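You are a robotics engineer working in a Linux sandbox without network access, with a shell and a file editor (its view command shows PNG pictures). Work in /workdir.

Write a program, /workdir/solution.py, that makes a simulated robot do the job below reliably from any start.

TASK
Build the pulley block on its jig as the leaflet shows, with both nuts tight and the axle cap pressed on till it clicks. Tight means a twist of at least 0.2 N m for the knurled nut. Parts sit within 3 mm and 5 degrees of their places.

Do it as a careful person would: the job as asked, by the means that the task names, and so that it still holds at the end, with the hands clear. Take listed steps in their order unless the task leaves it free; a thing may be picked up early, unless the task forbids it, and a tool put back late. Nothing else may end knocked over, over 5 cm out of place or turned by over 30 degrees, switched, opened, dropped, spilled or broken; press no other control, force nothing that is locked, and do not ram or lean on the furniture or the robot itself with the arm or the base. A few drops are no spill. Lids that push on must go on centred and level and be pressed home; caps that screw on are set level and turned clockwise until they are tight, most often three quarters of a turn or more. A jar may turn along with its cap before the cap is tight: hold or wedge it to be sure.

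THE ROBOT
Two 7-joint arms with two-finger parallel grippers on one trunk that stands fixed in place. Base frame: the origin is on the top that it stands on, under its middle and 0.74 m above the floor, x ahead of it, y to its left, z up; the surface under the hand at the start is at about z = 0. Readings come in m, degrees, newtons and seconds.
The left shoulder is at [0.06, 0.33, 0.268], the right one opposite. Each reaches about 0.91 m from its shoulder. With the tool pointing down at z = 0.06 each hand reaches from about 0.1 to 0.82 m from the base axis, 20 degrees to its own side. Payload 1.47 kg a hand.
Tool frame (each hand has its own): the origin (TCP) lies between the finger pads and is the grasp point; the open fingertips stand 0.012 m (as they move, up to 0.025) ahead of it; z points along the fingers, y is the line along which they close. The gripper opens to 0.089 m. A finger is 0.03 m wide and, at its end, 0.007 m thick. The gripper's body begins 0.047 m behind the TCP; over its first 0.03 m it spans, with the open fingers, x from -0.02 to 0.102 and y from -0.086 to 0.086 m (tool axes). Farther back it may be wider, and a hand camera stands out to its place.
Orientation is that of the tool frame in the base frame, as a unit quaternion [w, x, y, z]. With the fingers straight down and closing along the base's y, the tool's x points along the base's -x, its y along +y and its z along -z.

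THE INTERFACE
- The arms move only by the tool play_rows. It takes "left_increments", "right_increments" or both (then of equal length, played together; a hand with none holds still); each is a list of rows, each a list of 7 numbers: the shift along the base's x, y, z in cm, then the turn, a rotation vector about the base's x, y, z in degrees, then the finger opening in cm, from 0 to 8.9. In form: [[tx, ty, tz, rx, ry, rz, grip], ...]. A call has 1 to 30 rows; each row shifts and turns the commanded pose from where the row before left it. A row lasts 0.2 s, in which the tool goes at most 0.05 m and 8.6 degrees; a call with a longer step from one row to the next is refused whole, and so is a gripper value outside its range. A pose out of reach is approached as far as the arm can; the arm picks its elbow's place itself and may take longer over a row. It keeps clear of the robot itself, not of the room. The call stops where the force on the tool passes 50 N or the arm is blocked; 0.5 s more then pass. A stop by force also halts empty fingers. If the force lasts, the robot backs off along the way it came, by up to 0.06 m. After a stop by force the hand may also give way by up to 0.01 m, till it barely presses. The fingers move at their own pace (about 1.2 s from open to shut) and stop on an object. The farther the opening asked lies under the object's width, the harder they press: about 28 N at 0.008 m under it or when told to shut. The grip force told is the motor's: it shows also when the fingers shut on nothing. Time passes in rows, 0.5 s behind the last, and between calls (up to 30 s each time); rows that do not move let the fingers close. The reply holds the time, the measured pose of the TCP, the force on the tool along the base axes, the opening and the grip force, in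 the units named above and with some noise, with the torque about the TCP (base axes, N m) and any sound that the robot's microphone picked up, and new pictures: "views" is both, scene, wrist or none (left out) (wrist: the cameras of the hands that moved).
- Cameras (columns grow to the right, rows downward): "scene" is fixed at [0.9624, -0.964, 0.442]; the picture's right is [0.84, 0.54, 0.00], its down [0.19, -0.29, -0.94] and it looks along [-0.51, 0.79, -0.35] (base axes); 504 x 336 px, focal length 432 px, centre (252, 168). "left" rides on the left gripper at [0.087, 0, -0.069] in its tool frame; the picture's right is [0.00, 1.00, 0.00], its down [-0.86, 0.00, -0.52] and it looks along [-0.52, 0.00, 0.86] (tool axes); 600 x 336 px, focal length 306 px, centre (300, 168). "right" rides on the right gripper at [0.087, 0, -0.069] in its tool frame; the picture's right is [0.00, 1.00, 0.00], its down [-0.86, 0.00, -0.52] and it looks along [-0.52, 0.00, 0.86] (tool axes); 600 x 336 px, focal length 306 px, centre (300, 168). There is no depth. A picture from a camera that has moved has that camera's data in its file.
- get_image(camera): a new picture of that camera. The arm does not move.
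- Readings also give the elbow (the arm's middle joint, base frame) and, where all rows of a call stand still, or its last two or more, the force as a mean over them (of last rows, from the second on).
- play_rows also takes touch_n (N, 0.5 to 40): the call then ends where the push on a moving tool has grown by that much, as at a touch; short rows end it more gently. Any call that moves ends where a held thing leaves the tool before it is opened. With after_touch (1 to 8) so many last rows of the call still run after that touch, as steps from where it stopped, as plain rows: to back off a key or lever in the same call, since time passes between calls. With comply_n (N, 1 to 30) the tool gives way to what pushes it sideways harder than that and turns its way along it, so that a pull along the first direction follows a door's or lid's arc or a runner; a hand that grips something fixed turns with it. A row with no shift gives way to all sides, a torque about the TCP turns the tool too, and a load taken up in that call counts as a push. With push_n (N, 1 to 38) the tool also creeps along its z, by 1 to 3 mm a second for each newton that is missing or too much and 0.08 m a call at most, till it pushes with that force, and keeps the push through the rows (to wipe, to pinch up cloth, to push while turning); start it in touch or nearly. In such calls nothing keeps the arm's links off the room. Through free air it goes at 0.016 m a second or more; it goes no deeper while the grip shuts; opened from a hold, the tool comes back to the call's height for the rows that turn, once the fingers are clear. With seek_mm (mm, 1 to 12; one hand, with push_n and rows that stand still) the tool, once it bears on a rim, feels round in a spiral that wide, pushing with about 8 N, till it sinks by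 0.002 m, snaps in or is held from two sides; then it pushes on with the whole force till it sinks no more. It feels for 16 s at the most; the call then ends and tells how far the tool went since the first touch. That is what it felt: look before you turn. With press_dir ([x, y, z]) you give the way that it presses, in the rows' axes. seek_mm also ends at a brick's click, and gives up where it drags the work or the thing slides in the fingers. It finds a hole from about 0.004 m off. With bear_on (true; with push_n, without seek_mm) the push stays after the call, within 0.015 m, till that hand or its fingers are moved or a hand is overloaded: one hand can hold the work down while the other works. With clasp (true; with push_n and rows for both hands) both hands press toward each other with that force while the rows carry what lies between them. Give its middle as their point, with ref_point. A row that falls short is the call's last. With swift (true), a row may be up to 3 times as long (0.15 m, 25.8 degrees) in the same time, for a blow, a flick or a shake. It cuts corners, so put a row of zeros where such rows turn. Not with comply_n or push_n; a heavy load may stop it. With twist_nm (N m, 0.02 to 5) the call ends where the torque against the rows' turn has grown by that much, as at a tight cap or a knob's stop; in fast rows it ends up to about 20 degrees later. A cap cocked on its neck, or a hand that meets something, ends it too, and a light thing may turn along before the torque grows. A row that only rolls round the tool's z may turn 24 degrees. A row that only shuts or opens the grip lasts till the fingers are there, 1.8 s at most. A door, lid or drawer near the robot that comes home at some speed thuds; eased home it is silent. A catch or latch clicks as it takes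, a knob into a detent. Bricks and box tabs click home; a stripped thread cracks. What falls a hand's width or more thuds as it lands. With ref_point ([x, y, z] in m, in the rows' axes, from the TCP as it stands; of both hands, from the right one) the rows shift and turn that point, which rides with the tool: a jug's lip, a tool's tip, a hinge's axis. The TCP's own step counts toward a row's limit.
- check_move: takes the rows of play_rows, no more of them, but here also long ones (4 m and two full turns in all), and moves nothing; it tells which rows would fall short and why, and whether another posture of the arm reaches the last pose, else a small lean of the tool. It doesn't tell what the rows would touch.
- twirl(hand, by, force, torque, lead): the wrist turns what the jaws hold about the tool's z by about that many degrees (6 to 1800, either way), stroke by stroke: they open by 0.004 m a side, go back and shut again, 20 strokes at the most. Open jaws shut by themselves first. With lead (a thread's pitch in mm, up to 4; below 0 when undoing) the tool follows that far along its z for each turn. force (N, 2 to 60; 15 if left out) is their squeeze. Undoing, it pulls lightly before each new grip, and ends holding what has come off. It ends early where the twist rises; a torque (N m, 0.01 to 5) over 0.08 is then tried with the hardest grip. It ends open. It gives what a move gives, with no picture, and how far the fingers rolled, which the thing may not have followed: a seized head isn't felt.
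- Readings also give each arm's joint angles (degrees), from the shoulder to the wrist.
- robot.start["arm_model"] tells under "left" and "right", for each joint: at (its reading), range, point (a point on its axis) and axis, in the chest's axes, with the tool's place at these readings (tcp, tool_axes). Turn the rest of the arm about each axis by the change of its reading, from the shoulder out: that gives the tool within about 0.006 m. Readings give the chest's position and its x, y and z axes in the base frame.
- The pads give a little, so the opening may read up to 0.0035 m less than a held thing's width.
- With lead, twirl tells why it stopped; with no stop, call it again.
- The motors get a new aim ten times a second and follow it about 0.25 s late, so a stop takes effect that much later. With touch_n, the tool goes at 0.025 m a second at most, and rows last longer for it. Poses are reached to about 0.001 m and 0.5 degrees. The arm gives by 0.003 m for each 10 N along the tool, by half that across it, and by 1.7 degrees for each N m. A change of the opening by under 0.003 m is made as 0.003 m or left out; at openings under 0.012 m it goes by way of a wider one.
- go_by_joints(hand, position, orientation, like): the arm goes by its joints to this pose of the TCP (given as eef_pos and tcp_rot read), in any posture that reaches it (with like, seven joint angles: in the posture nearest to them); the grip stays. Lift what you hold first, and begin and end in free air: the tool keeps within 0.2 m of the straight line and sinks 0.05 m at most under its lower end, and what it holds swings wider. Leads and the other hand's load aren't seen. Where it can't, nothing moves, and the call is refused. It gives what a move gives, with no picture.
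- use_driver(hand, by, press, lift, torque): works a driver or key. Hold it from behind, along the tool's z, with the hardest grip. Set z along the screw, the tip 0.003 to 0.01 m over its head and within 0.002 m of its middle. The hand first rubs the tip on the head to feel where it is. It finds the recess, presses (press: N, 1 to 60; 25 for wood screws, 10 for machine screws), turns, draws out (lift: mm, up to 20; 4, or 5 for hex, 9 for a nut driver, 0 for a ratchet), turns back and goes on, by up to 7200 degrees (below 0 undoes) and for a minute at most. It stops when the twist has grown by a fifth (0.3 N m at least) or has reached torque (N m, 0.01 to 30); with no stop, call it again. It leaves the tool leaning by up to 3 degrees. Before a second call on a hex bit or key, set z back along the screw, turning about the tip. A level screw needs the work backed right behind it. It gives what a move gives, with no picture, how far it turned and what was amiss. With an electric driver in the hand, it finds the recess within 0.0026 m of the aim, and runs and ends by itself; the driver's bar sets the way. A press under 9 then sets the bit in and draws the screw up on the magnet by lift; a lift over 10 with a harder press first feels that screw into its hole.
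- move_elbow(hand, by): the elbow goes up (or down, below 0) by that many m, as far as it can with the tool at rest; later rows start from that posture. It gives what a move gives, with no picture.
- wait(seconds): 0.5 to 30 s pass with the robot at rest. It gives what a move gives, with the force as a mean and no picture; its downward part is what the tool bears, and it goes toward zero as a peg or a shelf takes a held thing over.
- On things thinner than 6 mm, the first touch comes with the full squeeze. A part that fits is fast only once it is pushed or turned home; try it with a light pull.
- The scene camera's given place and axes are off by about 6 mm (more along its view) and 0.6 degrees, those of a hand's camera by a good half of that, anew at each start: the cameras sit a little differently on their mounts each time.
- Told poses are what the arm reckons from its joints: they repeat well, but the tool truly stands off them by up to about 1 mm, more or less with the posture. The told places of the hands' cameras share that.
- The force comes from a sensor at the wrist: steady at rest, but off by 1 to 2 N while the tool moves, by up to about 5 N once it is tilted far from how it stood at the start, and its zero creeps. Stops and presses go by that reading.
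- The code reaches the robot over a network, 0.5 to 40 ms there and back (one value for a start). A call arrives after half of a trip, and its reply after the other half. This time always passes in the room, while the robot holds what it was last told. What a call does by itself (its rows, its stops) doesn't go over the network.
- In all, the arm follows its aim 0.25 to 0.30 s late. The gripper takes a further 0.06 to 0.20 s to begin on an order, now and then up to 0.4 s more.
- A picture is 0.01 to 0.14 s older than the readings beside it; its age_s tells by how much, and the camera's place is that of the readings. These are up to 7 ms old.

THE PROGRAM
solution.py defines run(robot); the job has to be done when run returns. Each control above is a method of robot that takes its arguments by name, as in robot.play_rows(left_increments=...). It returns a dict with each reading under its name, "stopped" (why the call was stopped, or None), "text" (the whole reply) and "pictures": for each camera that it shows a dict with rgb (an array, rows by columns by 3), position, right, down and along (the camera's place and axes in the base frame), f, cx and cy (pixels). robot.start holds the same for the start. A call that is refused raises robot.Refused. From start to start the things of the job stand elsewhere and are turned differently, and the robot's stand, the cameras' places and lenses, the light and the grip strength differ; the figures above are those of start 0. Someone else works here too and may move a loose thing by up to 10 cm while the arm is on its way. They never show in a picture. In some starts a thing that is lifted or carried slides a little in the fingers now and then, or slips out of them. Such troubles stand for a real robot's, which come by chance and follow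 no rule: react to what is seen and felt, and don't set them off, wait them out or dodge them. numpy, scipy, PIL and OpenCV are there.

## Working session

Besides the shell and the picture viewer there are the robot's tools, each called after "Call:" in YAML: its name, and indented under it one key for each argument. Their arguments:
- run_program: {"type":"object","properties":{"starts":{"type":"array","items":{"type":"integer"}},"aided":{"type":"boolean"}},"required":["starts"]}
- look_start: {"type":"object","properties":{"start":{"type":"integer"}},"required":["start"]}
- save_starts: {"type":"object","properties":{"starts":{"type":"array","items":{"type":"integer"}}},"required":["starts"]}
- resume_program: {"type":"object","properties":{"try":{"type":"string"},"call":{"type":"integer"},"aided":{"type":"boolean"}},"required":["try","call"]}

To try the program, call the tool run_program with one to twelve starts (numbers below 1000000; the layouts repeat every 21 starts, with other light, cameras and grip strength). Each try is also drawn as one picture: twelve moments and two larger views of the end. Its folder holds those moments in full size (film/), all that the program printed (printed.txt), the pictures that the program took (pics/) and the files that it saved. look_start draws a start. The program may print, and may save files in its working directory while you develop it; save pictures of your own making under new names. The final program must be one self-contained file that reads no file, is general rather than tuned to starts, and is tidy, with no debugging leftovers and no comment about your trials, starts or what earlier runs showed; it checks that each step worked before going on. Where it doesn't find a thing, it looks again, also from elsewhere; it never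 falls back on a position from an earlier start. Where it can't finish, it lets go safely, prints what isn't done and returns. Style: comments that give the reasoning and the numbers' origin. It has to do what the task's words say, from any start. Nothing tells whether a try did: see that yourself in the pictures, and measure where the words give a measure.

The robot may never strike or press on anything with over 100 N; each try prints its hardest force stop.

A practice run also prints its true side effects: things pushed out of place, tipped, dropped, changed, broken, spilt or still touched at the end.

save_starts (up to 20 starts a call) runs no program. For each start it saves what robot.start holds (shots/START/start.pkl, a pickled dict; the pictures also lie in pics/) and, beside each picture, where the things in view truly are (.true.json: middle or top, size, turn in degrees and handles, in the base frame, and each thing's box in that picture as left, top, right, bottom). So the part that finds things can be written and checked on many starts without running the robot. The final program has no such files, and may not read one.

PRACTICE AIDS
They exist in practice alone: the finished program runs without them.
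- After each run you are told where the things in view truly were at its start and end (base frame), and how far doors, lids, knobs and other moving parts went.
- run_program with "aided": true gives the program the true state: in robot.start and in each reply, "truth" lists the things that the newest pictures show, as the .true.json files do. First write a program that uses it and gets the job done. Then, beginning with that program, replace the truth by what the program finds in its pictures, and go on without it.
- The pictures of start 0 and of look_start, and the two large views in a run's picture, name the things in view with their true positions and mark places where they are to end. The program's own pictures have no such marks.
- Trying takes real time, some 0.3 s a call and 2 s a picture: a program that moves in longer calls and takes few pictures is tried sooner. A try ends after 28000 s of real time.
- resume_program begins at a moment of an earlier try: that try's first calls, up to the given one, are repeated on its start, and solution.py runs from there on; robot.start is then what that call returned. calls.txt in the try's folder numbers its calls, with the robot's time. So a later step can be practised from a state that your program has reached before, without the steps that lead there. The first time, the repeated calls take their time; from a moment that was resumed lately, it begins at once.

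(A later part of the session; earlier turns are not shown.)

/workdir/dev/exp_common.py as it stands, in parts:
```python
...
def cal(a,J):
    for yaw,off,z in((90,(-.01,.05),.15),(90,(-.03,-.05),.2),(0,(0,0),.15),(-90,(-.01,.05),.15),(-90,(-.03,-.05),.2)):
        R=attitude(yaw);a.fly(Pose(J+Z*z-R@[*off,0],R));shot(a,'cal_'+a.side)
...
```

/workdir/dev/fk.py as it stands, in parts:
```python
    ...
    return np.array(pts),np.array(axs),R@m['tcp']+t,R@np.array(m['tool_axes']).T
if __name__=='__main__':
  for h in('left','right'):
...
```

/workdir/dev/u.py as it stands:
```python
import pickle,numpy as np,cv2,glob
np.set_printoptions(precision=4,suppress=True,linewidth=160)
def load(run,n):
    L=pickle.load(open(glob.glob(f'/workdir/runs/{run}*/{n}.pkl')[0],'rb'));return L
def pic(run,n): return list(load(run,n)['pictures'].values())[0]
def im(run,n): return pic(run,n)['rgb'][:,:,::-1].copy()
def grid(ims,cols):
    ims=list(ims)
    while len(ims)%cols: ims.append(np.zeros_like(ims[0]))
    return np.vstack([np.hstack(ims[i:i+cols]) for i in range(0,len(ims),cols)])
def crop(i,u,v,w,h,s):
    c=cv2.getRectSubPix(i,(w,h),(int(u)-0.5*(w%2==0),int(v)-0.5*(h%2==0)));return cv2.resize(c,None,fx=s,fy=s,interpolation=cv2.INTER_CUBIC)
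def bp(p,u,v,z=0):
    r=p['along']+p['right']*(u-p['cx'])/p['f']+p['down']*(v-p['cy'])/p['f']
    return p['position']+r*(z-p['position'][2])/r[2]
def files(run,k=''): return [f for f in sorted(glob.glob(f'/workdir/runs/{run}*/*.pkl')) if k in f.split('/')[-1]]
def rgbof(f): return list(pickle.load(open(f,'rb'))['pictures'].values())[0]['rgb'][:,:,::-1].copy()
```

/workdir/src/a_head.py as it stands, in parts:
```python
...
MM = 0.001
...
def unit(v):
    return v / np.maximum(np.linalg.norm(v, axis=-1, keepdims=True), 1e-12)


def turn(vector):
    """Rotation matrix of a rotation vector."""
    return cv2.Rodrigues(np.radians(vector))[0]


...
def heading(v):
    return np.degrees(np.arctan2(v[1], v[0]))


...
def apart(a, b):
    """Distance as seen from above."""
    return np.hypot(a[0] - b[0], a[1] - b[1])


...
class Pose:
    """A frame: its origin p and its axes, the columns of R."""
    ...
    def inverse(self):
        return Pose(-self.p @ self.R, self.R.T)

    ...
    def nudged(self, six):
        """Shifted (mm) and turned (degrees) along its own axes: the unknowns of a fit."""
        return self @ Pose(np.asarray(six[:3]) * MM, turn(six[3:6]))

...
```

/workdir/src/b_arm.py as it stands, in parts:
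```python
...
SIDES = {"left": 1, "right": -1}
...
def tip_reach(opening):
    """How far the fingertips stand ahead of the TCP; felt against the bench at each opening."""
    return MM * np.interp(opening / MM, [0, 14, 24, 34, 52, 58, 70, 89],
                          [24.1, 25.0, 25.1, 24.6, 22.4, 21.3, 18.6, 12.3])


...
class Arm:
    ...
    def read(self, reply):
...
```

```bash
cd /workdir && cat > src/c_shapes.py <<'E'


# ---------------------------------------------------------------- the things
# Sizes were measured in the hand cameras' pictures and with the jaws. Outlines are given in mm.

def arc(x, y, radius, first=0, last=360, count=28):
    angles = np.radians(first + (last - first) * (np.arange(count) + 0.5) / count)
    return np.c_[x + radius * np.cos(angles), y + radius * np.sin(angles)]


def line(start, end, count):
    return np.array(start) + np.outer((np.arange(count) + 0.5) / count, np.subtract(end, start))


def rim(curve, z, up, hole=False):
    """The edge between a level face and its wall; the curve runs counter-clockwise.
    A row: point, tangent, the face's normal, the wall's normal, and 0 for a hole."""
    tangent = np.c_[unit(np.gradient(curve, axis=0, edge_order=2)), np.zeros(len(curve))]
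    face = np.tile(Z * up, (len(curve), 1))
    wall = np.cross(tangent, Z) * (-1 if hole else 1)
    return np.c_[curve * MM, np.full(len(curve), z * MM), tangent, face, wall, np.full(len(curve), not hole)]


def slab(curves, bottom, top):
    return [rim(curve, z, up) for curve in curves for z, up in ((bottom, -1), (top, 1))]


def rod(path, radius, half_height=None):
    """A round or oval bar along a path. A row: point, tangent, half axes along x, y and z."""
    path = np.c_[path, np.zeros(len(path))][:, :3]
    half = np.tile([radius, radius, half_height or radius], (len(path), 1))
    return np.c_[path * MM, unit(np.gradient(path, axis=0, edge_order=2)), half * MM]


def post(x, y, radius, bottom, top, count=7):
    return rod(line((x, y, bottom), (x, y, top), count), radius)


def top_edges(x, y, half_x, half_y, top):
    corners = np.array([[1, 1], [-1, 1], [-1, -1], [1, -1], [1, 1]]) * [half_x, half_y] + [x, y]
    return [rim(line(a, b, 3 + int(np.abs(a - b).max() / 8)), top, 1) for a, b in zip(corners, corners[1:])]


class Shape:
    """The edges and round walls of a thing, from which its outline in any view follows."""

    def __init__(self, rims, rods=()):
        self.rims = np.vstack(rims)
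        self.rods = np.vstack(rods) if rods else np.zeros((0, 9))

    def outline(self, eye):
        """Points, tangents and outward directions of what is seen from eye, in the own frame.
        An edge between two visible faces is left out: on shiny metal it hardly shows."""
        point, tangent, face, wall, outer = np.hsplit(self.rims, [3, 6, 9, 12])
        sight = unit(eye - point)
        face_seen, wall_seen = (face * sight).sum(1), (wall * sight).sum(1)
        keep = np.where(outer[:, 0], (face_seen > 0) != (wall_seen > 0), face_seen > 0.3)
        middle, along, half = np.hsplit(self.rods, [3, 6])
        normal = unit(np.cross(along, eye - middle))
        offset = half * unit(half * normal)
        sideways = np.tile(np.abs((along * unit(eye - middle)).sum(1)) < 0.93, 2)
        return (np.vstack([point[keep], np.vstack([middle + offset, middle - offset])[sideways]]),
                np.vstack([tangent[keep], np.vstack([along, along])[sideways]]),
                np.vstack([(wall + face * outer)[keep], np.vstack([normal, -normal])[sideways]]))


@dataclass(eq=False)
class Kind:
    """A kind of part. Its frame lies at half its height, z along its bore, x along its length."""
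    name: str
    colour: str
    height: float
    shape: Shape
    discs: list                 # (x, y, radius) in mm, which together cover it as seen from above
    bore: tuple = (0, 0, 0)     # where the hole is that goes on the pin
    two_faced: bool = True      # either face may be up

    @property
    def round(self):
        return len(self.discs) == 1

    @property
    def radius(self):
        return MM * max(np.hypot(x, y) + r for x, y, r in self.discs)


def ring(name, colour, radius, bore, height, walled=True):
    half = height / 2
    rims = slab([arc(0, 0, radius)], -half, half) + [rim(arc(0, 0, bore, count=14), up * half, up, True) for up in (1, -1)]
    rods = [post(0, 0, radius, -half, half, 5)] if walled else []
    return Kind(name, colour, height * MM, Shape(rims, rods), [(0, 0, radius)])


PITCH = 0.048                       # from the axle to each stud
AXLE_TOP, STUD_TOP, CHEEK_TOP = 0.096, 0.104, 0.028


def plate_outline():
    """The hull of a circle of 29 mm in the middle and one of 14 mm at each end."""
    slant = np.degrees(np.arccos((29 - 14.1) / 47.6))
    normal = np.array([np.cos(np.radians(slant)), np.sin(np.radians(slant))])
    flank = line([47.6, 0] + 14.1 * normal, 29 * normal, 10)
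    half = [arc(47.6, 0, 14.1, -slant, slant, 10), flank, arc(0, 0, 29, slant, 180 - slant, 4), flank[::-1] * [-1, 1]]
    return half + [-curve for curve in half]


def plate(name, colour, height, two_faced):
    holes = [rim(arc(x, 0, 4.4, count=12), up * height / 2, up, True) for x in (-48, 0, 48) for up in (1, -1)]
    discs = [(x, 0, 29 - abs(x) * 14.9 / 47.6) for x in np.linspace(-47.6, 47.6, 13)]
    return Kind(name, colour, height * MM, Shape(slab(plate_outline(), -height / 2, height / 2) + holes), discs,
                two_faced=two_faced)


def forging(name, colour, boss_x, path, radius, two_faced):
    """A bent bar, 16 mm high, with a boss of 18 mm that goes on a stud."""
    free = (50, 310) if boss_x < 0 else (-130, 130)
    rims = slab([arc(boss_x, 0, 9, *free, 24)], -8, 8) + [rim(arc(boss_x, 0, 4.3, count=16), 8 * up, up, True) for up in (1, -1)]
    discs = [(boss_x, 0, 9)] + [(x, y, radius) for x, y in path]
    return Kind(name, colour, 0.016, Shape(rims, [rod(path, radius, 8), post(boss_x, 0, 9, -8, 8, 3)]), discs,
                (boss_x * MM, 0, 0), two_faced)


BUSH = ring("bush", "bronze", 7.9, 4.1, 16)
SPACER = ring("spacer", "steel", 6.8, 4.4, 16)
SHEAVE = ring("sheave", "dark", 25.9, 8.9, 14.5, walled=False)
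WASHER = ring("washer", "steel", 12, 4.3, 1.6, walled=False)
DIVIDER = plate("divider", "white", 3, True)
CHEEK = plate("outer cheek", "red", 4, False)
EYE = forging("rope eye", "dark", 17.5, arc(-10, 0, 12.25, 30, 330, 20), 3.75, True)
HOOK = forging("hook", "yellow", -43, np.vstack([line((-33, 0), (-16, 0), 4), line((-16, 0), (7, 16), 6),
                                                 arc(20, 0, 20.75, 128, -122, 20)]), 7.8, False)
# The nut is a knurled disc on a short collar; the cap is closed and bevelled at its top.
NUT = Kind("nut", "yellow", 0.014, Shape(slab([arc(0, 0, 13.6)], -3, 7) + [
    rim(arc(0, 0, 4.1, count=14), 7 * up, up, True) for up in (1, -1)] + [rim(arc(0, 0, 8, count=20), -7, -1)],
    [post(0, 0, 13.6, -3, 7, 3)]), [(0, 0, 13.6)], two_faced=False)
CAP = Kind("cap", "dark", 0.015, Shape(slab([arc(0, 0, 8.8)], -7.5, 4) + [
    rim(arc(0, 0, 7), 7.5, 1), rim(arc(0, 0, 4.1, count=14), -7.5, -1, True)],
    [post(0, 0, 8.8, -7.5, 4, 4)]), [(0, 0, 8.9)], two_faced=False)
KINDS = (BUSH, SPACER, SHEAVE, WASHER, DIVIDER, CHEEK, EYE, HOOK, NUT, CAP)

# The fixtures have their frames on the bench, x along their length. A box: x, y, half sizes, top.
JIG_BOXES = [(0, 0, 165, 45, 24), (-110, 0, 35, 33, 47), (110, 0, 35, 33, 47)]
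PLATE_RACK_BOXES = [(0, 0, 135, 50, 8), (0, -24, 135, 5, 18), (0, 24, 135, 5, 18)]
WASHER_RACK_BOXES = [(0, 0, 59, 20, 5), (-30, 0, 5, 20, 15), (30, 0, 5, 20, 15)]
PINS = [(-48, STUD_TOP / MM), (0, AXLE_TOP / MM), (48, STUD_TOP / MM)]
STUDDED_CHEEK = Shape(slab(plate_outline(), 24, 28) + [rim(arc(x, 0, 3, count=20), top, 1) for x, top in PINS],
                      [post(x, 0, 4, 34, top - 3, 14) for x, top in PINS])


@dataclass(eq=False)
class Part:
    kind: Kind
    pose: Pose
    score: float = 0.0
    failures: int = 0
E
cat > src/d_view.py <<'E'


# ---------------------------------------------------------------- pictures

# The hand camera in the tool frame, as told. The true one is fitted at each start.
MOUNT = Pose(np.array([0.0866, 0, -0.069]), turn(Y * -31.13) @ turn(Z * 90))
BENCH_COLOUR = np.float32([0.83, 1.0, 0.885]) * 120    # the bench's green where the leaflet is white
CELL = 0.002
GRID_X, GRID_Y = np.meshgrid(np.arange(0.06, 0.74, CELL), np.arange(-0.72, 0.72, CELL), indexing="ij")


def ramp(value, zero, one):
    return np.clip((value - zero) / (one - zero), 0, 1)


def sample(image, uv, how=cv2.INTER_LINEAR):
    uv = uv.astype(np.float32)
    flat = uv.ndim == 2
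    values = cv2.remap(image, uv[None] if flat else uv, None, how)
    return values[0] if flat else values


def colour_maps(rgb):
    """How well each pixel fits each material, from 0 to 1. The warm ones are told apart by
    hue, which a reflection of the lamps does not change."""
    red, green, blue = cv2.split(cv2.GaussianBlur(rgb, (0, 0), 0.7) + 6)
    most = np.maximum(np.maximum(red, green), blue)
    warmth = (red - blue) / most
    hue = (green - blue) / np.maximum(red - blue, 1)        # 0 is red, 1 is yellow
    greenness = (green - 0.5 * red - 0.5 * blue) / most
    grey = ramp(greenness, 0.085, 0.045) * ramp(warmth, 0.22, 0.12)
    warm = ramp(warmth, 0.2, 0.35)
    return {
        "bench": ramp(greenness, 0.03, 0.06) * ramp(warmth, 0.12, 0.06),
        "red": warm * ramp(hue, 0.3, 0.2),
        "wood": warm * ramp(hue, 0.3, 0.4) * ramp(hue, 0.8, 0.7),
        "bronze": warm * ramp(hue, 0.2, 0.3) * ramp(hue, 0.68, 0.56),
        "yellow": warm * ramp(hue, 0.58, 0.68),
        "white": grey * ramp(green, 90, 120),
        "steel": grey * ramp(green, 45, 85),
        "dark": np.maximum(grey * ramp(green, 150, 110), ramp(most, 50, 35)),
    }


class View:
    """A hand camera's picture, balanced on the bench's colour, with the camera's place."""

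    def __init__(self, reply, side, lens):
        picture = reply["pictures"][side]
        axes = Rotation.from_matrix(np.c_[picture["right"], picture["down"], picture["along"]]).as_matrix()
        self.tool = Pose(np.array(reply[side + "_eef_pos"], float), axes @ MOUNT.R.T)
        self.told_f, self.centre = picture["f"], np.array([picture["cx"], picture["cy"]]) - 0.5
        self.width = reply[side + "_grip_width"]
        rgb = np.asarray(picture["rgb"], np.float32)
        pixels = rgb[::4, ::4].reshape(-1, 3)
        bench = pixels[(pixels[:, 1] > 0.53 * (pixels[:, 0] + pixels[:, 2])) & (pixels[:, 1] > np.maximum(pixels[:, 0], 40))]
        if len(bench) > 0.08 * len(pixels):
            lens.gains = BENCH_COLOUR / np.median(bench, axis=0)
        self.rgb = rgb * lens.gains
        self.maps = colour_maps(self.rgb)
        self.lab = cv2.GaussianBlur(cv2.cvtColor(self.rgb / 300, cv2.COLOR_RGB2Lab) * np.float32([1, 1.5, 1.5]), (0, 0), 0.6)
        # Each pixel's edge direction as (cos 2a, sin 2a), shorter where the edge is faint.
        du, dv = cv2.Sobel(self.lab, -1, 1, 0) / 8, cv2.Sobel(self.lab, -1, 0, 1) / 8
        uu, vv, uv = (du * du).sum(2), (dv * dv).sum(2), (du * dv).sum(2)
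        self.grain = np.dstack([uu - vv, 2 * uv]) / (uu + vv + 6)[..., None]
        self.correct(lens.errors)
        self.mask_fingers()

    def correct(self, errors):
        """Apply the mount's errors: shift (mm), turn (degrees), focal length (percent)."""
        self.camera = (self.tool @ MOUNT).nudged(errors)
        self.f = self.told_f * (1 + errors[6] / 100)

    def mask_fingers(self):
        mask = np.zeros(self.rgb.shape[:2], np.uint8)
        mask[2:-2, 2:-2] = 1
        tip, inner = tip_reach(self.width), self.width / 2
        for sign, (back, thick, wide) in product((1, -1), FINGER_STEPS):
            corners = list(product((-wide, wide), (sign * inner, sign * (inner + thick + MM)), (tip - back + MM, -0.03)))
            cv2.fillConvexPoly(mask, cv2.convexHull(self.project(self.tool(corners)).round().astype(np.int32)), 0)
        self.clear = cv2.erode(mask, np.ones((3, 3))).astype(np.float32)

    def project(self, points):
        local = (points - self.camera.p) @ self.camera.R
        return local[..., :2] / np.maximum(local[..., 2:], 0.005) * self.f + self.centre

    def ray(self, uv):
        return unit(self.camera.R @ np.append((uv - self.centre) / self.f, 1))

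    def sees(self, point):
        return sample(self.clear, self.project(point[None]))[0] > 0.5

    def from_above(self, colour, z):
        """A colour map laid on the bench's grid at height z, and which cells are in view."""
        uv = self.project(np.dstack([GRID_X, GRID_Y, np.full_like(GRID_X, z)]))
        return sample(self.maps[colour] * self.clear, uv), sample(self.clear, uv)

    def outline(self, shape, pose):
        """A shape's outline: its points in the own frame, their pixels and outward normals."""
        points, tangents, outward = shape.outline(pose.inverse()(self.camera.p))
        uv = self.project(pose(points))
        normals = unit(self.project(pose(points + 1e-4 * tangents)) - uv)[:, ::-1] * [1, -1]
        normals *= np.sign(((self.project(pose(points + 1e-4 * outward)) - uv) * normals).sum(1, keepdims=True))
        return points, uv, normals

    def support(self, uv, normals, colour):
        """For outline points: is there an edge of that direction, and that colour inside it?"""
        double = np.stack([normals[..., 0]**2 - normals[..., 1]**2, 2 * normals[..., 0] * normals[..., 1]], -1)
        clear = sample(self.clear, uv)
        return (sample(self.grain, uv) * double).sum(-1) * clear, sample(self.maps[colour], uv - 2.2 * normals) * clear

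    def slide(self, uv, normals, colour, reach):
        """The shift within reach (pixels) at which a whole outline fits best."""
        steps = np.linspace(-reach, reach, min(2 * int(reach / 1.5) + 1, 35))
        shifts = np.array(list(product(steps, steps)))
        edge, inside = self.support(uv + shifts[:, None], normals, colour)
        outside = sample(self.maps[colour], uv + shifts[:, None] + 3 * normals)
        return shifts[(edge + 0.6 * inside - 0.4 * outside).mean(1).argmax()]

    def nearest_edges(self, uv, normals, reach):
        """Along each normal, the offset (pixels) of the sharpest step within reach; nan if none."""
        steps = np.arange(-reach - 0.75, reach + 0.76, 0.25)
        path = uv[:, None] + steps[:, None] * normals[:, None]
        beside = (normals[:, ::-1] * [0.7, -0.7])[:, None]
        profile = sum(sample(self.lab, path + k * beside, cv2.INTER_CUBIC) for k in (-1, 0, 1)) / 3
        slope = np.linalg.norm(profile[:, 4:] - profile[:, :-4], axis=2)
        before, peak, after = slope[:, :-2], slope[:, 1:-1], slope[:, 2:]
        height = np.where((peak >= before) & (peak > after), peak, 0)
        at = np.arange(len(uv)), height.argmax(1)
        offset = steps[3:-3][at[1]] + 0.125 * (after - before)[at] / np.maximum((2 * peak - before - after)[at], 1e-6)
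        return np.where((height[at] > 1.2) & (sample(self.clear, path).min(1) > 0.5), offset, np.nan)


# A finger from its tip upward: how far back each step begins, its thickness, its half width.
FINGER_STEPS = [(0, 0.007, 0.015), (0.017, 0.012, 0.015), (0.038, 0.018, 0.017)]


@dataclass
class Lens:
    """What is known about one hand's camera at this start."""
    errors: np.ndarray = field(default_factory=lambda: np.zeros(7))
    gains: np.ndarray = field(default_factory=lambda: np.ones(3, np.float32))


def fit(views, shape, colour, place, spread, reaches):
    """Fit an outline to the edges in some views. place(x) gives the pose for the unknowns x,
    which are expected within spread of 0. Each reach (pixels) is one round: from 6 on the
    outline is slid as a whole, below that each point finds its own edge. Gives x and a score
    from 0 to 1. One more unknown takes up how much blur and shade make outlines grow."""
    free = np.flatnonzero(spread)
    x, growth = np.zeros(len(spread)), 0.0
    stiffness = np.diag(1 / np.append(np.asarray(spread, float)[free], 0.3)**2)
    for reach in reaches:
        pose, aims = place(x), []
        for view in views:
            points, uv, normals = view.outline(shape, pose)
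            offset = normals @ view.slide(uv, normals, colour, reach) if reach >= 6 else view.nearest_edges(uv, normals, reach)
            ok = np.isfinite(offset)
            aims.append((view, points[ok], normals[ok], (uv * normals).sum(1)[ok] + offset[ok]))

        def misses(unknowns):
            at = place(unknowns)
            return np.concatenate([(view.project(at(points)) * normals).sum(1) - aim for view, points, normals, aim in aims])

        miss = misses(x)
        slopes = np.array([(misses(x + 0.01 * e) - miss) / 0.01 for e in np.eye(len(x))[free]] + [np.ones(len(miss))]).T
        known, step = np.append(x[free], growth), np.zeros(len(free) + 1)
        for tolerance in np.maximum(0.35, reach * np.array([1, 0.5, 0.25, 0.2, 0.2])):
            weighted = slopes.T / (1 + ((miss + growth + slopes @ step) / tolerance)**2)
            step = -np.linalg.solve(weighted @ slopes + stiffness, weighted @ (miss + growth) + stiffness @ known)
        x[free] += step[:-1]
        growth += step[-1]
    pose, scores = place(x), []
    for view in views:
        _, uv, normals = view.outline(shape, pose)
        near = np.nan_to_num(np.exp(-0.5 * ((view.nearest_edges(uv, normals, 2) - np.clip(growth, -0.5, 0.5)) / 0.8)**2))
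        edge, inside = view.support(uv, normals, colour)
        count = max(sample(view.clear, uv).sum(), 0.5 * len(uv))
        scores.append((edge.clip(0) * near).sum() / count * ramp(inside.sum() / count, -0.1, 0.5))
    return x, float(np.mean(scores))


def fit_pose(views, shape, colour, guess, spread, reaches):
    """Fit a pose; spread is for the shift (mm) and the turn (degrees) along the base's axes."""
    def place(x):
        return Pose(guess.p + x[:3] * MM, turn(x[3:]) @ guess.R)

    x, score = fit(views, shape, colour, place, spread, reaches)
    return place(x), score


def calibrate(views, jig):
    """The camera's errors and the jig's pose together, from views of the studded cheek from
    all round. As the hand turns, the mount's error turns with it and the jig does not."""
    def place(x):
        for view in views:
            view.correct(x[3:])
        return jig.nudged([x[0], x[1], 0, 0, 0, x[2]])

    x, score = fit(views, STUDDED_CHEEK, "red", place, [20, 20, 3, 5, 5, 15, 0.5, 0.5, 0.5, 0.3], (40, 16, 8, 4, 2, 1.5, 1.5))
    return x[3:], place(x), score
E
cat > dev/v.py <<'E'
import glob,pickle,sys,time,os
_src=''.join(open(f).read() for f in sorted(glob.glob('/workdir/src/*.py')))
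open('/tmp/all.py','w').write(_src);sys.path.insert(0,'/tmp')
from all import *
from u import grid,crop,files
np.set_printoptions(precision=3,suppress=True,linewidth=170)
RUNS={'009':.05,'014':-.05,'015_start22':.05,'015_start28':-.05,'015_start32':0,'015_start35':.15,'015_start40':.05,'015_start30':-.05,'008_start0':-.05,'008_start21':-.05,'008_start42':-.05,'008_start63':-.05}
CAL=pickle.load(open('/workdir/dev/cal.pkl','rb')) if os.path.exists('/workdir/dev/cal.pkl') else {}
def view(f,run=None):
    L=pickle.load(open(f,'rb'));s=list(L['pictures'])[0];ln=Lens()
    if run and (run,s) in CAL: ln.errors=CAL[run,s]
    v=View(L,s,ln);v.truth=L.get('truth',[]);v.side=s;v.name=f.split('/')[-1][:-4];v.reply=L;return v
def draw(v,shape,pose,size=200,txt='',gamma=1):
    _,uv,n=v.outline(shape,pose);c=(uv.min(0)+uv.max(0))/2;s=size/(np.ptp(uv,axis=0).max()*1.15+12)
    I=cv2.warpAffine((255*(v.rgb[:,:,::-1].clip(0,255)/255)**gamma).astype(np.uint8),np.array([[s,0,size/2-s*c[0]],[0,s,size/2-s*c[1]]]),(size,size),flags=cv2.INTER_CUBIC)
    for p,k in zip((uv-c)*s+size/2,sample(v.clear,uv)): cv2.circle(I,tuple(p.round().astype(int).tolist()),1,(255,0,0) if k>.5 else (0,0,255),-1)
    cv2.putText(I,txt,(2,12),0,.4,(0,255,255),1);return I
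E
cd dev; cat > c1.py <<'E'
from v import *
rng=np.random.default_rng(1);C={};ims=[]
for run,jy in RUNS.items():
  for s in SIDES:
    V=[view(f) for f in files(run,'cal_'+s)]
    if len(V)<4: continue
    o=[]
    for sub in (V,V[:2]+V[3:]):
        t=time.time();e,J,sc=calibrate(sub,Pose(np.array([.48,jy,0])+np.r_[rng.uniform(-.012,.012,2),0],turn(Z*(90+rng.uniform(-3,3)))))
        o.append((e,J,sc))
    e,J,sc=o[0];C[run,s]=e
    print(run,s,e.round(2),((J.p-[.48,jy,0])*1e3)[:2].round(2),round(heading(J.R[:,0]),2),round(sc,2),'| 4:',(o[1][0]-e)[:3].round(1),((o[1][1].p-J.p)*1e3)[:2].round(2),round(time.time()-t,1))
    if len(ims)<5:
        for v in V: v.correct(e);v.mask_fingers();ims.append(draw(v,STUDDED_CHEEK,J,380))
pickle.dump(C,open('cal.pkl','wb'));cv2.imwrite('../view/a.png',grid(ims,5))
E
python c1.py
```

```text
009 left [-2.6  -0.31  1.79  0.01  0.08  0.14 -0.07] [-0.23 -0.29] 90.04 0.5 | 4: [ 0.5 -0.3  0.2] [-0.02  0.04] 0.2
009 right [-0.22  1.86  2.13 -0.01 -0.22  0.34 -0.12] [-0.25  0.19] 90.02 0.52 | 4: [-0.4 -0.3 -0.2] [-0.   -0.05] 0.1
014 left [-3.94  1.61  2.23  0.1  -0.16  0.57 -0.16] [-0.08 -0.31] 89.87 0.49 | 4: [-0.2 -0.2 -0.2] [-0.02  0.02] 0.1
014 right [ 0.91  4.19  3.26  0.09 -0.33  0.32 -0.03] [ 0.39 -0.73] 89.84 0.51 | 4: [-0.4  0.1 -0.1] [ 0.01 -0.05] 0.2
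015_start22 left [ 1.74  0.14  2.03 -0.06 -0.02 -0.12  0.02] [ 0.04 -0.27] 89.95 0.47 | 4: [-0.4 -0.3 -0. ] [ 0.01 -0.02] 0.2
015_start22 right [ 1.55 -1.26 -5.07 -0.36  0.28 -0.25 -0.08] [-0.17  0.24] 90.02 0.49 | 4: [-0.  0. -0.] [ 0.01 -0.01] 0.1
015_start28 left [-1.91 -0.51 -0.49  0.02  0.22  0.06 -0.07] [ 0.13 -0.43] 89.99 0.49 | 4: [-0.1  0.  -0.1] [0. 0.] 0.1
015_start28 right [ 2.2   2.47  1.05  0.09  0.13  0.39 -0.03] [ 0.18 -0.14] 89.92 0.5 | 4: [-0.4  0.2 -0.2] [ 0.05 -0.07] 0.1
015_start32 left [-1.77 -2.65  8.5   0.14  0.09 -0.1   0.02] [-0.54  0.25] 89.96 0.52 | 4: [-0.7 -0.  -0.7] [-0.03  0.  ] 0.1
015_start32 right [ 1.57  4.34 -5.57  0.28 -0.37  0.06 -0.04] [-0.3  -0.19] 90.05 0.52 | 4: [ 0.  -0.1  0.1] [-0.02  0.02] 0.1
015_start35 left [-2.64  2.06  6.02  0.11  0.14 -0.12 -0.04] [ 0.36 -0.31] 90.08 0.56 | 4: [ 0.1  0.  -0.1] [-0.01  0.03] 0.1
015_start40 left [ 3.02 -1.56  4.5  -0.02 -0.14  0.16 -0.11] [ 0.07 -0.98] 89.98 0.49 | 4: [-0.8 -0.1 -0.3] [-0.02 -0.08] 0.1
015_start40 right [-3.12  0.58  0.04 -0.12 -0.16 -0.28 -0.11] [ 0.07 -0.58] 90.0 0.54 | 4: [ 0.3 -0.   0.1] [0.   0.04] 0.1
015_start30 left [ 1.47  2.63 -3.63  0.44  0.    0.59 -0.05] [ 0.19 -0.51] 89.96 0.54 | 4: [ 0.   0.  -0.1] [ 0.05 -0.07] 0.1
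015_start30 right [ 0.22  0.72  3.16 -0.12 -0.33 -0.14 -0.04] [ 0.15 -0.51] 89.89 0.54 | 4: [-0.3  0.  -0.1] [-0.   -0.04] 0.1
008_start0 left [ 2.07  0.97 11.29  0.19  0.23 -0.32 -0.03] [-0.42 -0.18] 90.0 0.5 | 4: [ 0.  -0.1  0. ] [-0.    0.01] 0.1
008_start0 right [ 1.21  2.75 -8.38 -0.03  0.13 -0.04 -0.03] [-0.  -0.1] 89.91 0.51 | 4: [-0.2 -0.1 -0. ] [-0.01 -0.02] 0.1
008_start21 left [-3.75 -2.09 -1.08 -0.13 -0.2   0.35 -0.06] [ 0.1  -0.05] 89.99 0.55 | 4: [-0.2  0.1 -0.2] [ 0.01 -0.04] 0.2
008_start21 right [ 1.28  1.71  0.15 -0.23 -0.2   0.11 -0.09] [ 0.   -0.59] 89.83 0.54 | 4: [-0.4  0.  -0.2] [ 0.04 -0.07] 0.1
008_start42 left [-0.57 -2.66 -2.85  0.05 -0.    0.17 -0.09] [ 0.12 -0.36] 89.8 0.52 | 4: [-0.5  0.  -0.2] [ 0.03 -0.06] 0.1
008_start42 right [-4.49  1.21  5.27  0.21 -0.14 -0.08 -0.05] [-0.01 -0.09] 90.07 0.51 | 4: [ 0.1 -0.2  0. ] [-0.    0.01] 0.1
008_start63 left [-0.62  0.5   2.21 -0.1   0.24 -0.07  0.  ] [-0.04 -0.21] 90.03 0.55 | 4: [-0.1 -0.1 -0. ] [-0.  0.] 0.1
008_start63 right [-1.28 -1.2  -3.4  -0.17 -0.32 -0.13  0.03] [ 0.25 -1.07] 89.99 0.53 | 4: [-0.2 -0.1  0. ] [-0.01  0.01] 0.1
```

View /workdir/view/a.png

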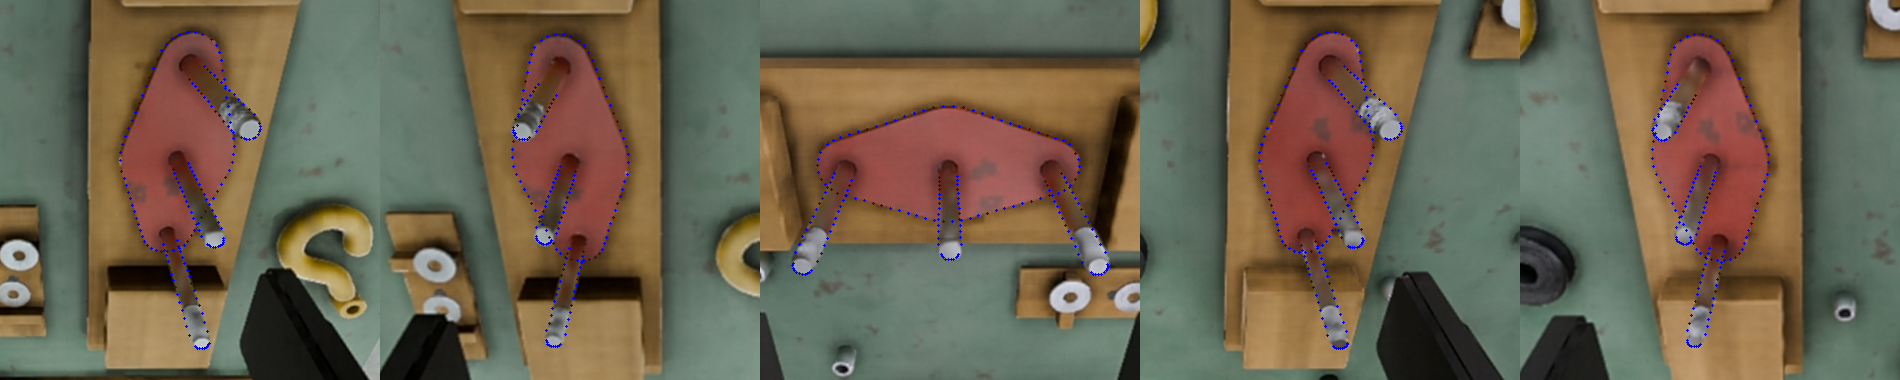

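```bash
cd /workdir && cat > src/e_find.py <<'E'


# ---------------------------------------------------------------- finding things

UPRIGHT, UPSIDE_DOWN = np.eye(3), turn(X * 180)
ANY_POSE, LEVEL_POSE = [20, 20, 20, 12, 12, 12], [20, 20, 0, 0, 0, 12]


def cover(discs, points):
    """How far (mm) points of a part's frame lie outside its discs; below 0 is inside."""
    discs = np.array(discs)
    return (np.linalg.norm(points[..., None, :2] / MM - discs[:, :2], axis=-1) - discs[:, 2]).min(-1)


def patch(radius):
    steps = np.arange(-round(radius / CELL), round(radius / CELL) + 1) * CELL
    return np.dstack([*np.meshgrid(steps, steps, indexing="ij"), np.zeros((len(steps),) * 2)])


def stencils(kind):
    """Matched filters: the part's footprint less a band round it, for each way it can lie."""
    yaws = [0] if kind.round else range(0, 360 if any(kind.bore) else 180, 15)
    filters = []
    for yaw, face in product(yaws, [UPRIGHT, UPSIDE_DOWN] if kind is HOOK else [UPRIGHT]):
        axes = turn(Z * yaw) @ face
        distance = cover(kind.discs, patch(kind.radius + 0.01) @ axes)
        inside, band = distance < 0, (distance > 4) & (distance < 10)
        filters.append((axes, np.float32(inside / inside.sum() - band / band.sum())))
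    return filters


STENCILS = {kind: stencils(kind) for kind in KINDS}
USUAL_HEIGHT = {DIVIDER: 0.0195, CHEEK: 0.02, WASHER: 0.012}        # these come on racks


def blobs(view, kind, most=8):
    """Poses at which a patch has the kind's colour and size, the best first."""
    z = USUAL_HEIGHT.get(kind, kind.height / 2)
    share, seen = view.from_above(kind.colour, z)
    column, row, width, height = cv2.boundingRect(np.uint8(seen > 0.5))
    window = np.s_[row:row + height, column:column + width]
    if not width:
        return []
    answers = np.array([cv2.filter2D(share[window], -1, stencil, borderType=cv2.BORDER_CONSTANT) for _, stencil in STENCILS[kind]])
    best, found = answers.max(0), []
    while len(found) < most and best.max() > 0.15:
        i, j = np.unravel_index(best.argmax(), best.shape)
        found.append(Pose(np.array([GRID_X[window][i, j], GRID_Y[window][i, j], z]), STENCILS[kind][answers[:, i, j].argmax()][0]))
        cv2.circle(best, (int(j), int(i)), int(np.clip(2 * kind.radius, 0.016, 0.045) / CELL), 0, -1)
    return found


def weed(parts):
    """Keep one reading of each place. A large part with a fair score explains away the small
    ones that its bosses and holes resemble."""
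    kept = []
    for part in sorted(parts, key=lambda part: -part.score * (1 + (part.score > 0.3) * min(part.kind.radius, 0.03) / 0.02)):
        if all(cover(other.kind.discs, other.pose.inverse()(part.pose.p)) > 3 and apart(part.pose.p, other.pose.p) > 0.012
               for other in kept):
            kept.append(part)
    return kept


def glance(view):
    """All parts in one view, taken to lie level at their usual heights."""
    parts = []
    for kind in KINDS:
        for guess in blobs(view, kind):
            spread = [10, 10, 8 * (kind in USUAL_HEIGHT), 0, 0, 10]
            parts.append(Part(kind, *fit_pose([view], kind.shape, kind.colour, guess, spread, (6, 3, 2))))
    return weed([part for part in parts if part.score > 0.12])
E
cd dev; cat > c2.py <<'E'
from v import *
NAME={'bronze bush':BUSH,'steel spacer':SPACER,'iron sheave':SHEAVE,'flat washer':WASHER,'divider plate':DIVIDER,'outer cheek':CHEEK,'rope eye':EYE,'load hook':HOOK,'knurled nut':NUT,'axle cap':CAP}
def paint(v,P):
    I=v.rgb[:,:,::-1].clip(0,255).astype(np.uint8).copy()
    for p in P:
        u=v.project(p.pose.p).astype(int);cv2.circle(I,tuple(u.tolist()),2,(255,0,255),-1);cv2.putText(I,f'{p.kind.name[:2]}{int(p.score*100)}',(int(u[0])+8,int(u[1])-4),0,.42,(0,255,255) if p.score>.3 else (255,0,0),1)
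    return I
if __name__=='__main__':
  ims=[]
  for run in sys.argv[1:]:
    for f in [files(run,'survey')[i] for i in(0,1,2,3,4,5)]:
        v=view(f,run);t=time.time();P=glance(v);ims.append(paint(v,P))
    print(time.time()-t)
  cv2.imwrite('../view/a.png',grid(ims,3))
E
python c2.py 015_start32 015_start35
```

```text
0.771949052810669
0.8969700336456299
```

View /workdir/view/a.png

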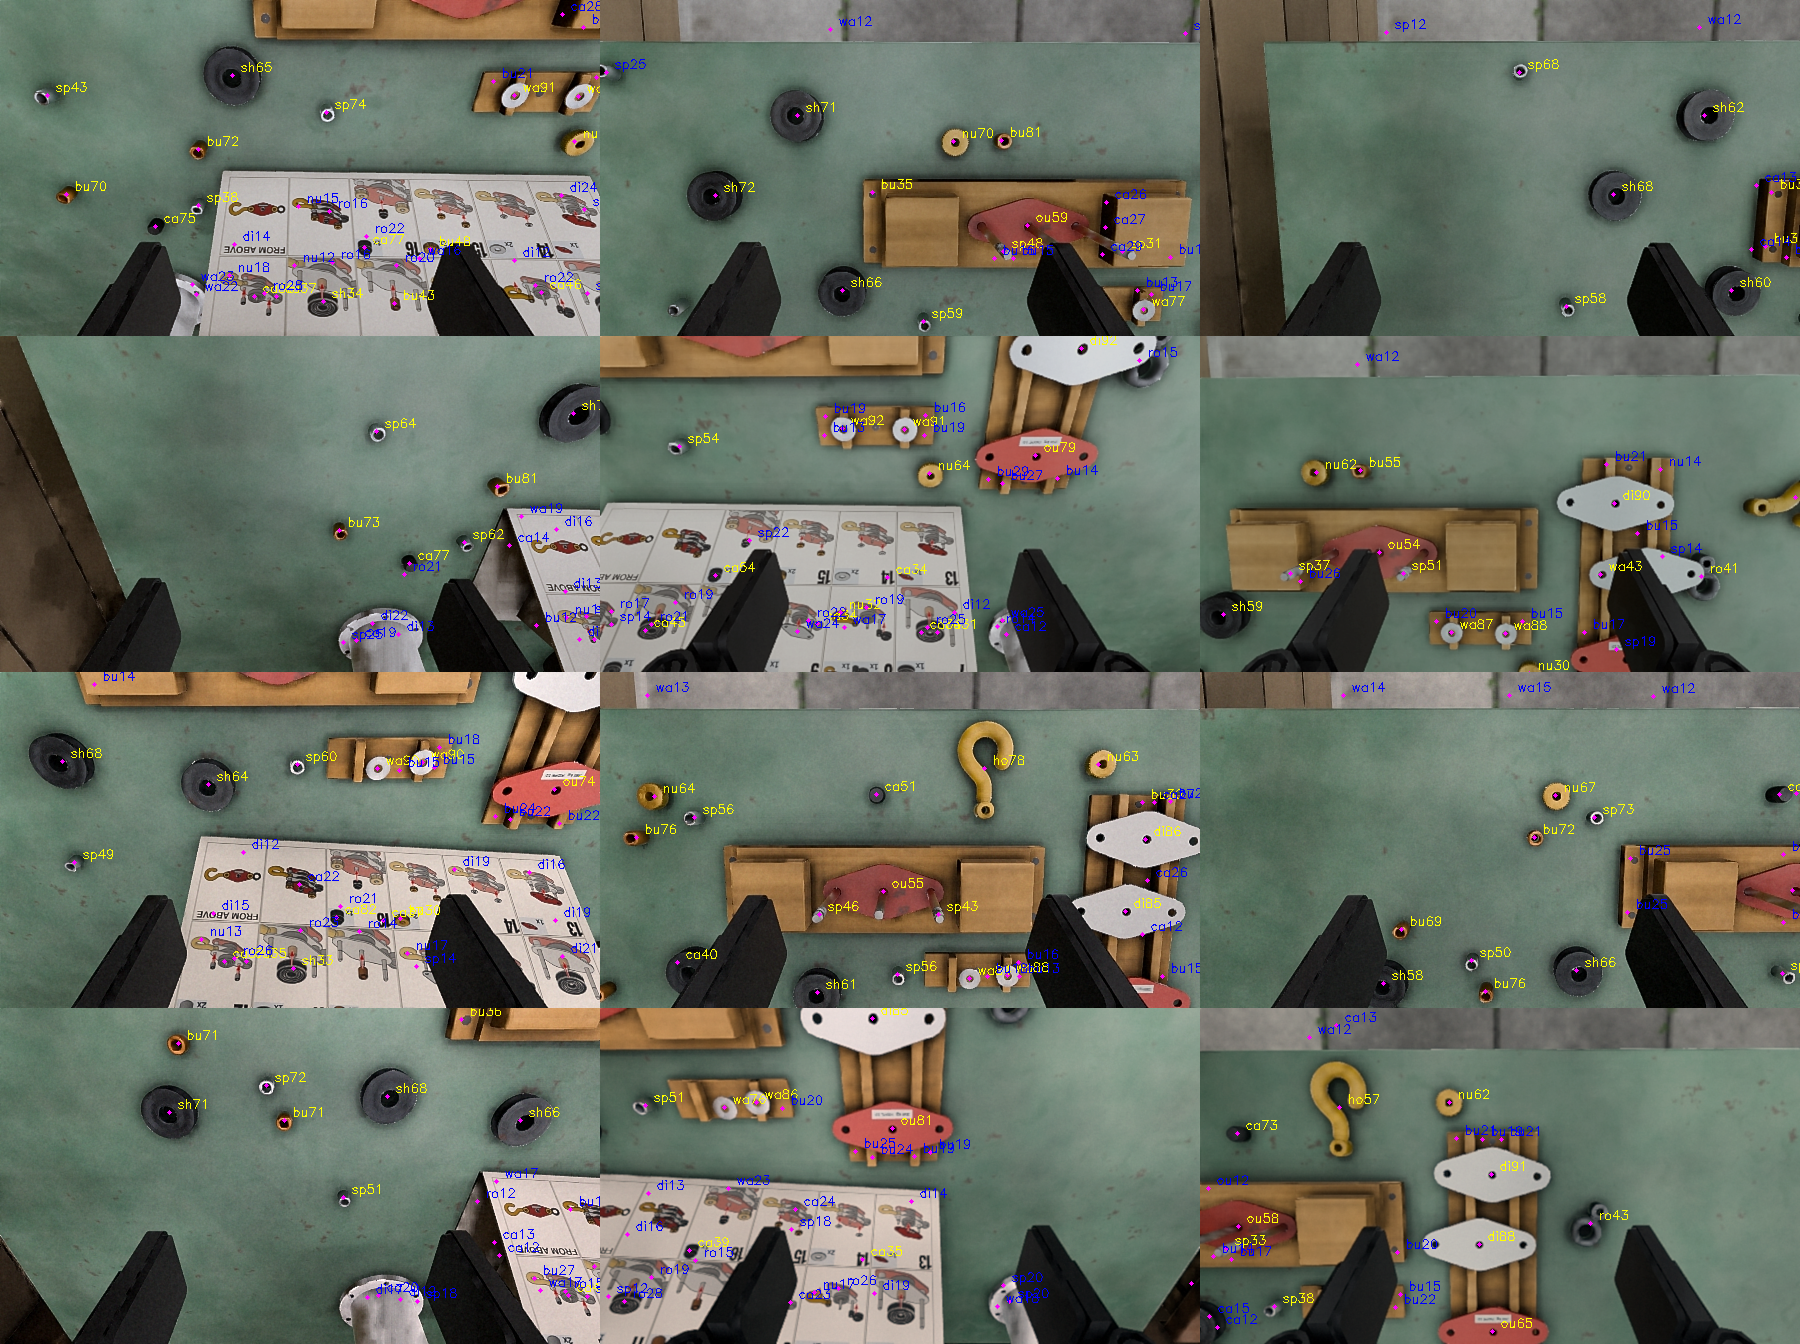

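```bash
cd /workdir/dev; cat > c3.py <<'E'
from v import *
ims=[]
for run in('015_start28','015_start35'):
    V=[view(f,run) for f in files(run,'survey')]
    def mos(c,z):
        a=np.array([v.from_above(c,z) for v in V]).sum(0);return a[0]/np.maximum(a[1],.5)
    ims.append(np.dstack([mos('white',0),mos('bench',0),mos('wood',.012)])[::-1,::-1]*255)
# leaflet corners by triangulation
run='009';V=[view(f,run) for f in files(run,'survey')]
def tri(*o):
    A=0;b=0
    for i,uv in o:
        r=V[i].ray(np.array(uv,float));M=np.eye(3)-np.outer(r,r);A=A+M;b=b+M@V[i].camera.p
    return np.linalg.solve(A,b)
def bp(i,uv,z=0):
    r=V[i].ray(np.array(uv,float));return V[i].camera.p+r*(z-V[i].camera.p[2])/r[2]
print('foot L',tri((1,(249,97)),(5,(62,97)),(2,(479,96))),'foot R',tri((1,(562,81)),(5,(364,81))),'top L',tri((1,(255,317)),(5,(59,317))),'top R',tri((1,(584,314)),(5,(376,315))))
print('back L',bp(2,(437,171)),'back R',bp(6,(180,162)))
for run in RUNS:
  if run[:3]=='008':continue
  V=[view(f,run) for f in files(run,'survey')]
  m=np.uint8(mos('bench',0)<.3);o=[]
  for y in(-.15,0,.15):
    j=int((y+.72)/CELL);i=int((.2-.06)/CELL)
    while m[i,j-2:j+3].mean()>.5:i+=1
    o.append(round(.06+i*CELL,3))
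  print(run,o)
cv2.imwrite('../view/a.png',np.hstack(ims))
E
python c3.py
```

```text
foot L [0.268 0.203 0.006] foot R [ 0.297 -0.212  0.009] top L [0.12  0.191 0.265] top R [ 0.148 -0.222  0.266]
back L [0.072 0.188 0.   ] back R [ 0.099 -0.224  0.   ]
009 [0.288, 0.278, 0.268]
014 [0.294, 0.286, 0.276]
015_start22 [0.29, 0.274, 0.26]
015_start28 [0.296, 0.292, 0.288]
015_start32 [0.284, 0.288, 0.29]
015_start35 [0.268, 0.278, 0.29]
015_start40 [0.298, 0.294, 0.29]
015_start30 [0.278, 0.272, 0.266][ WARN:0@5.199] global loadsave.cpp:1063 imwrite_ Unsupported depth image for selected encoder is fallbacked to CV_8U.
```

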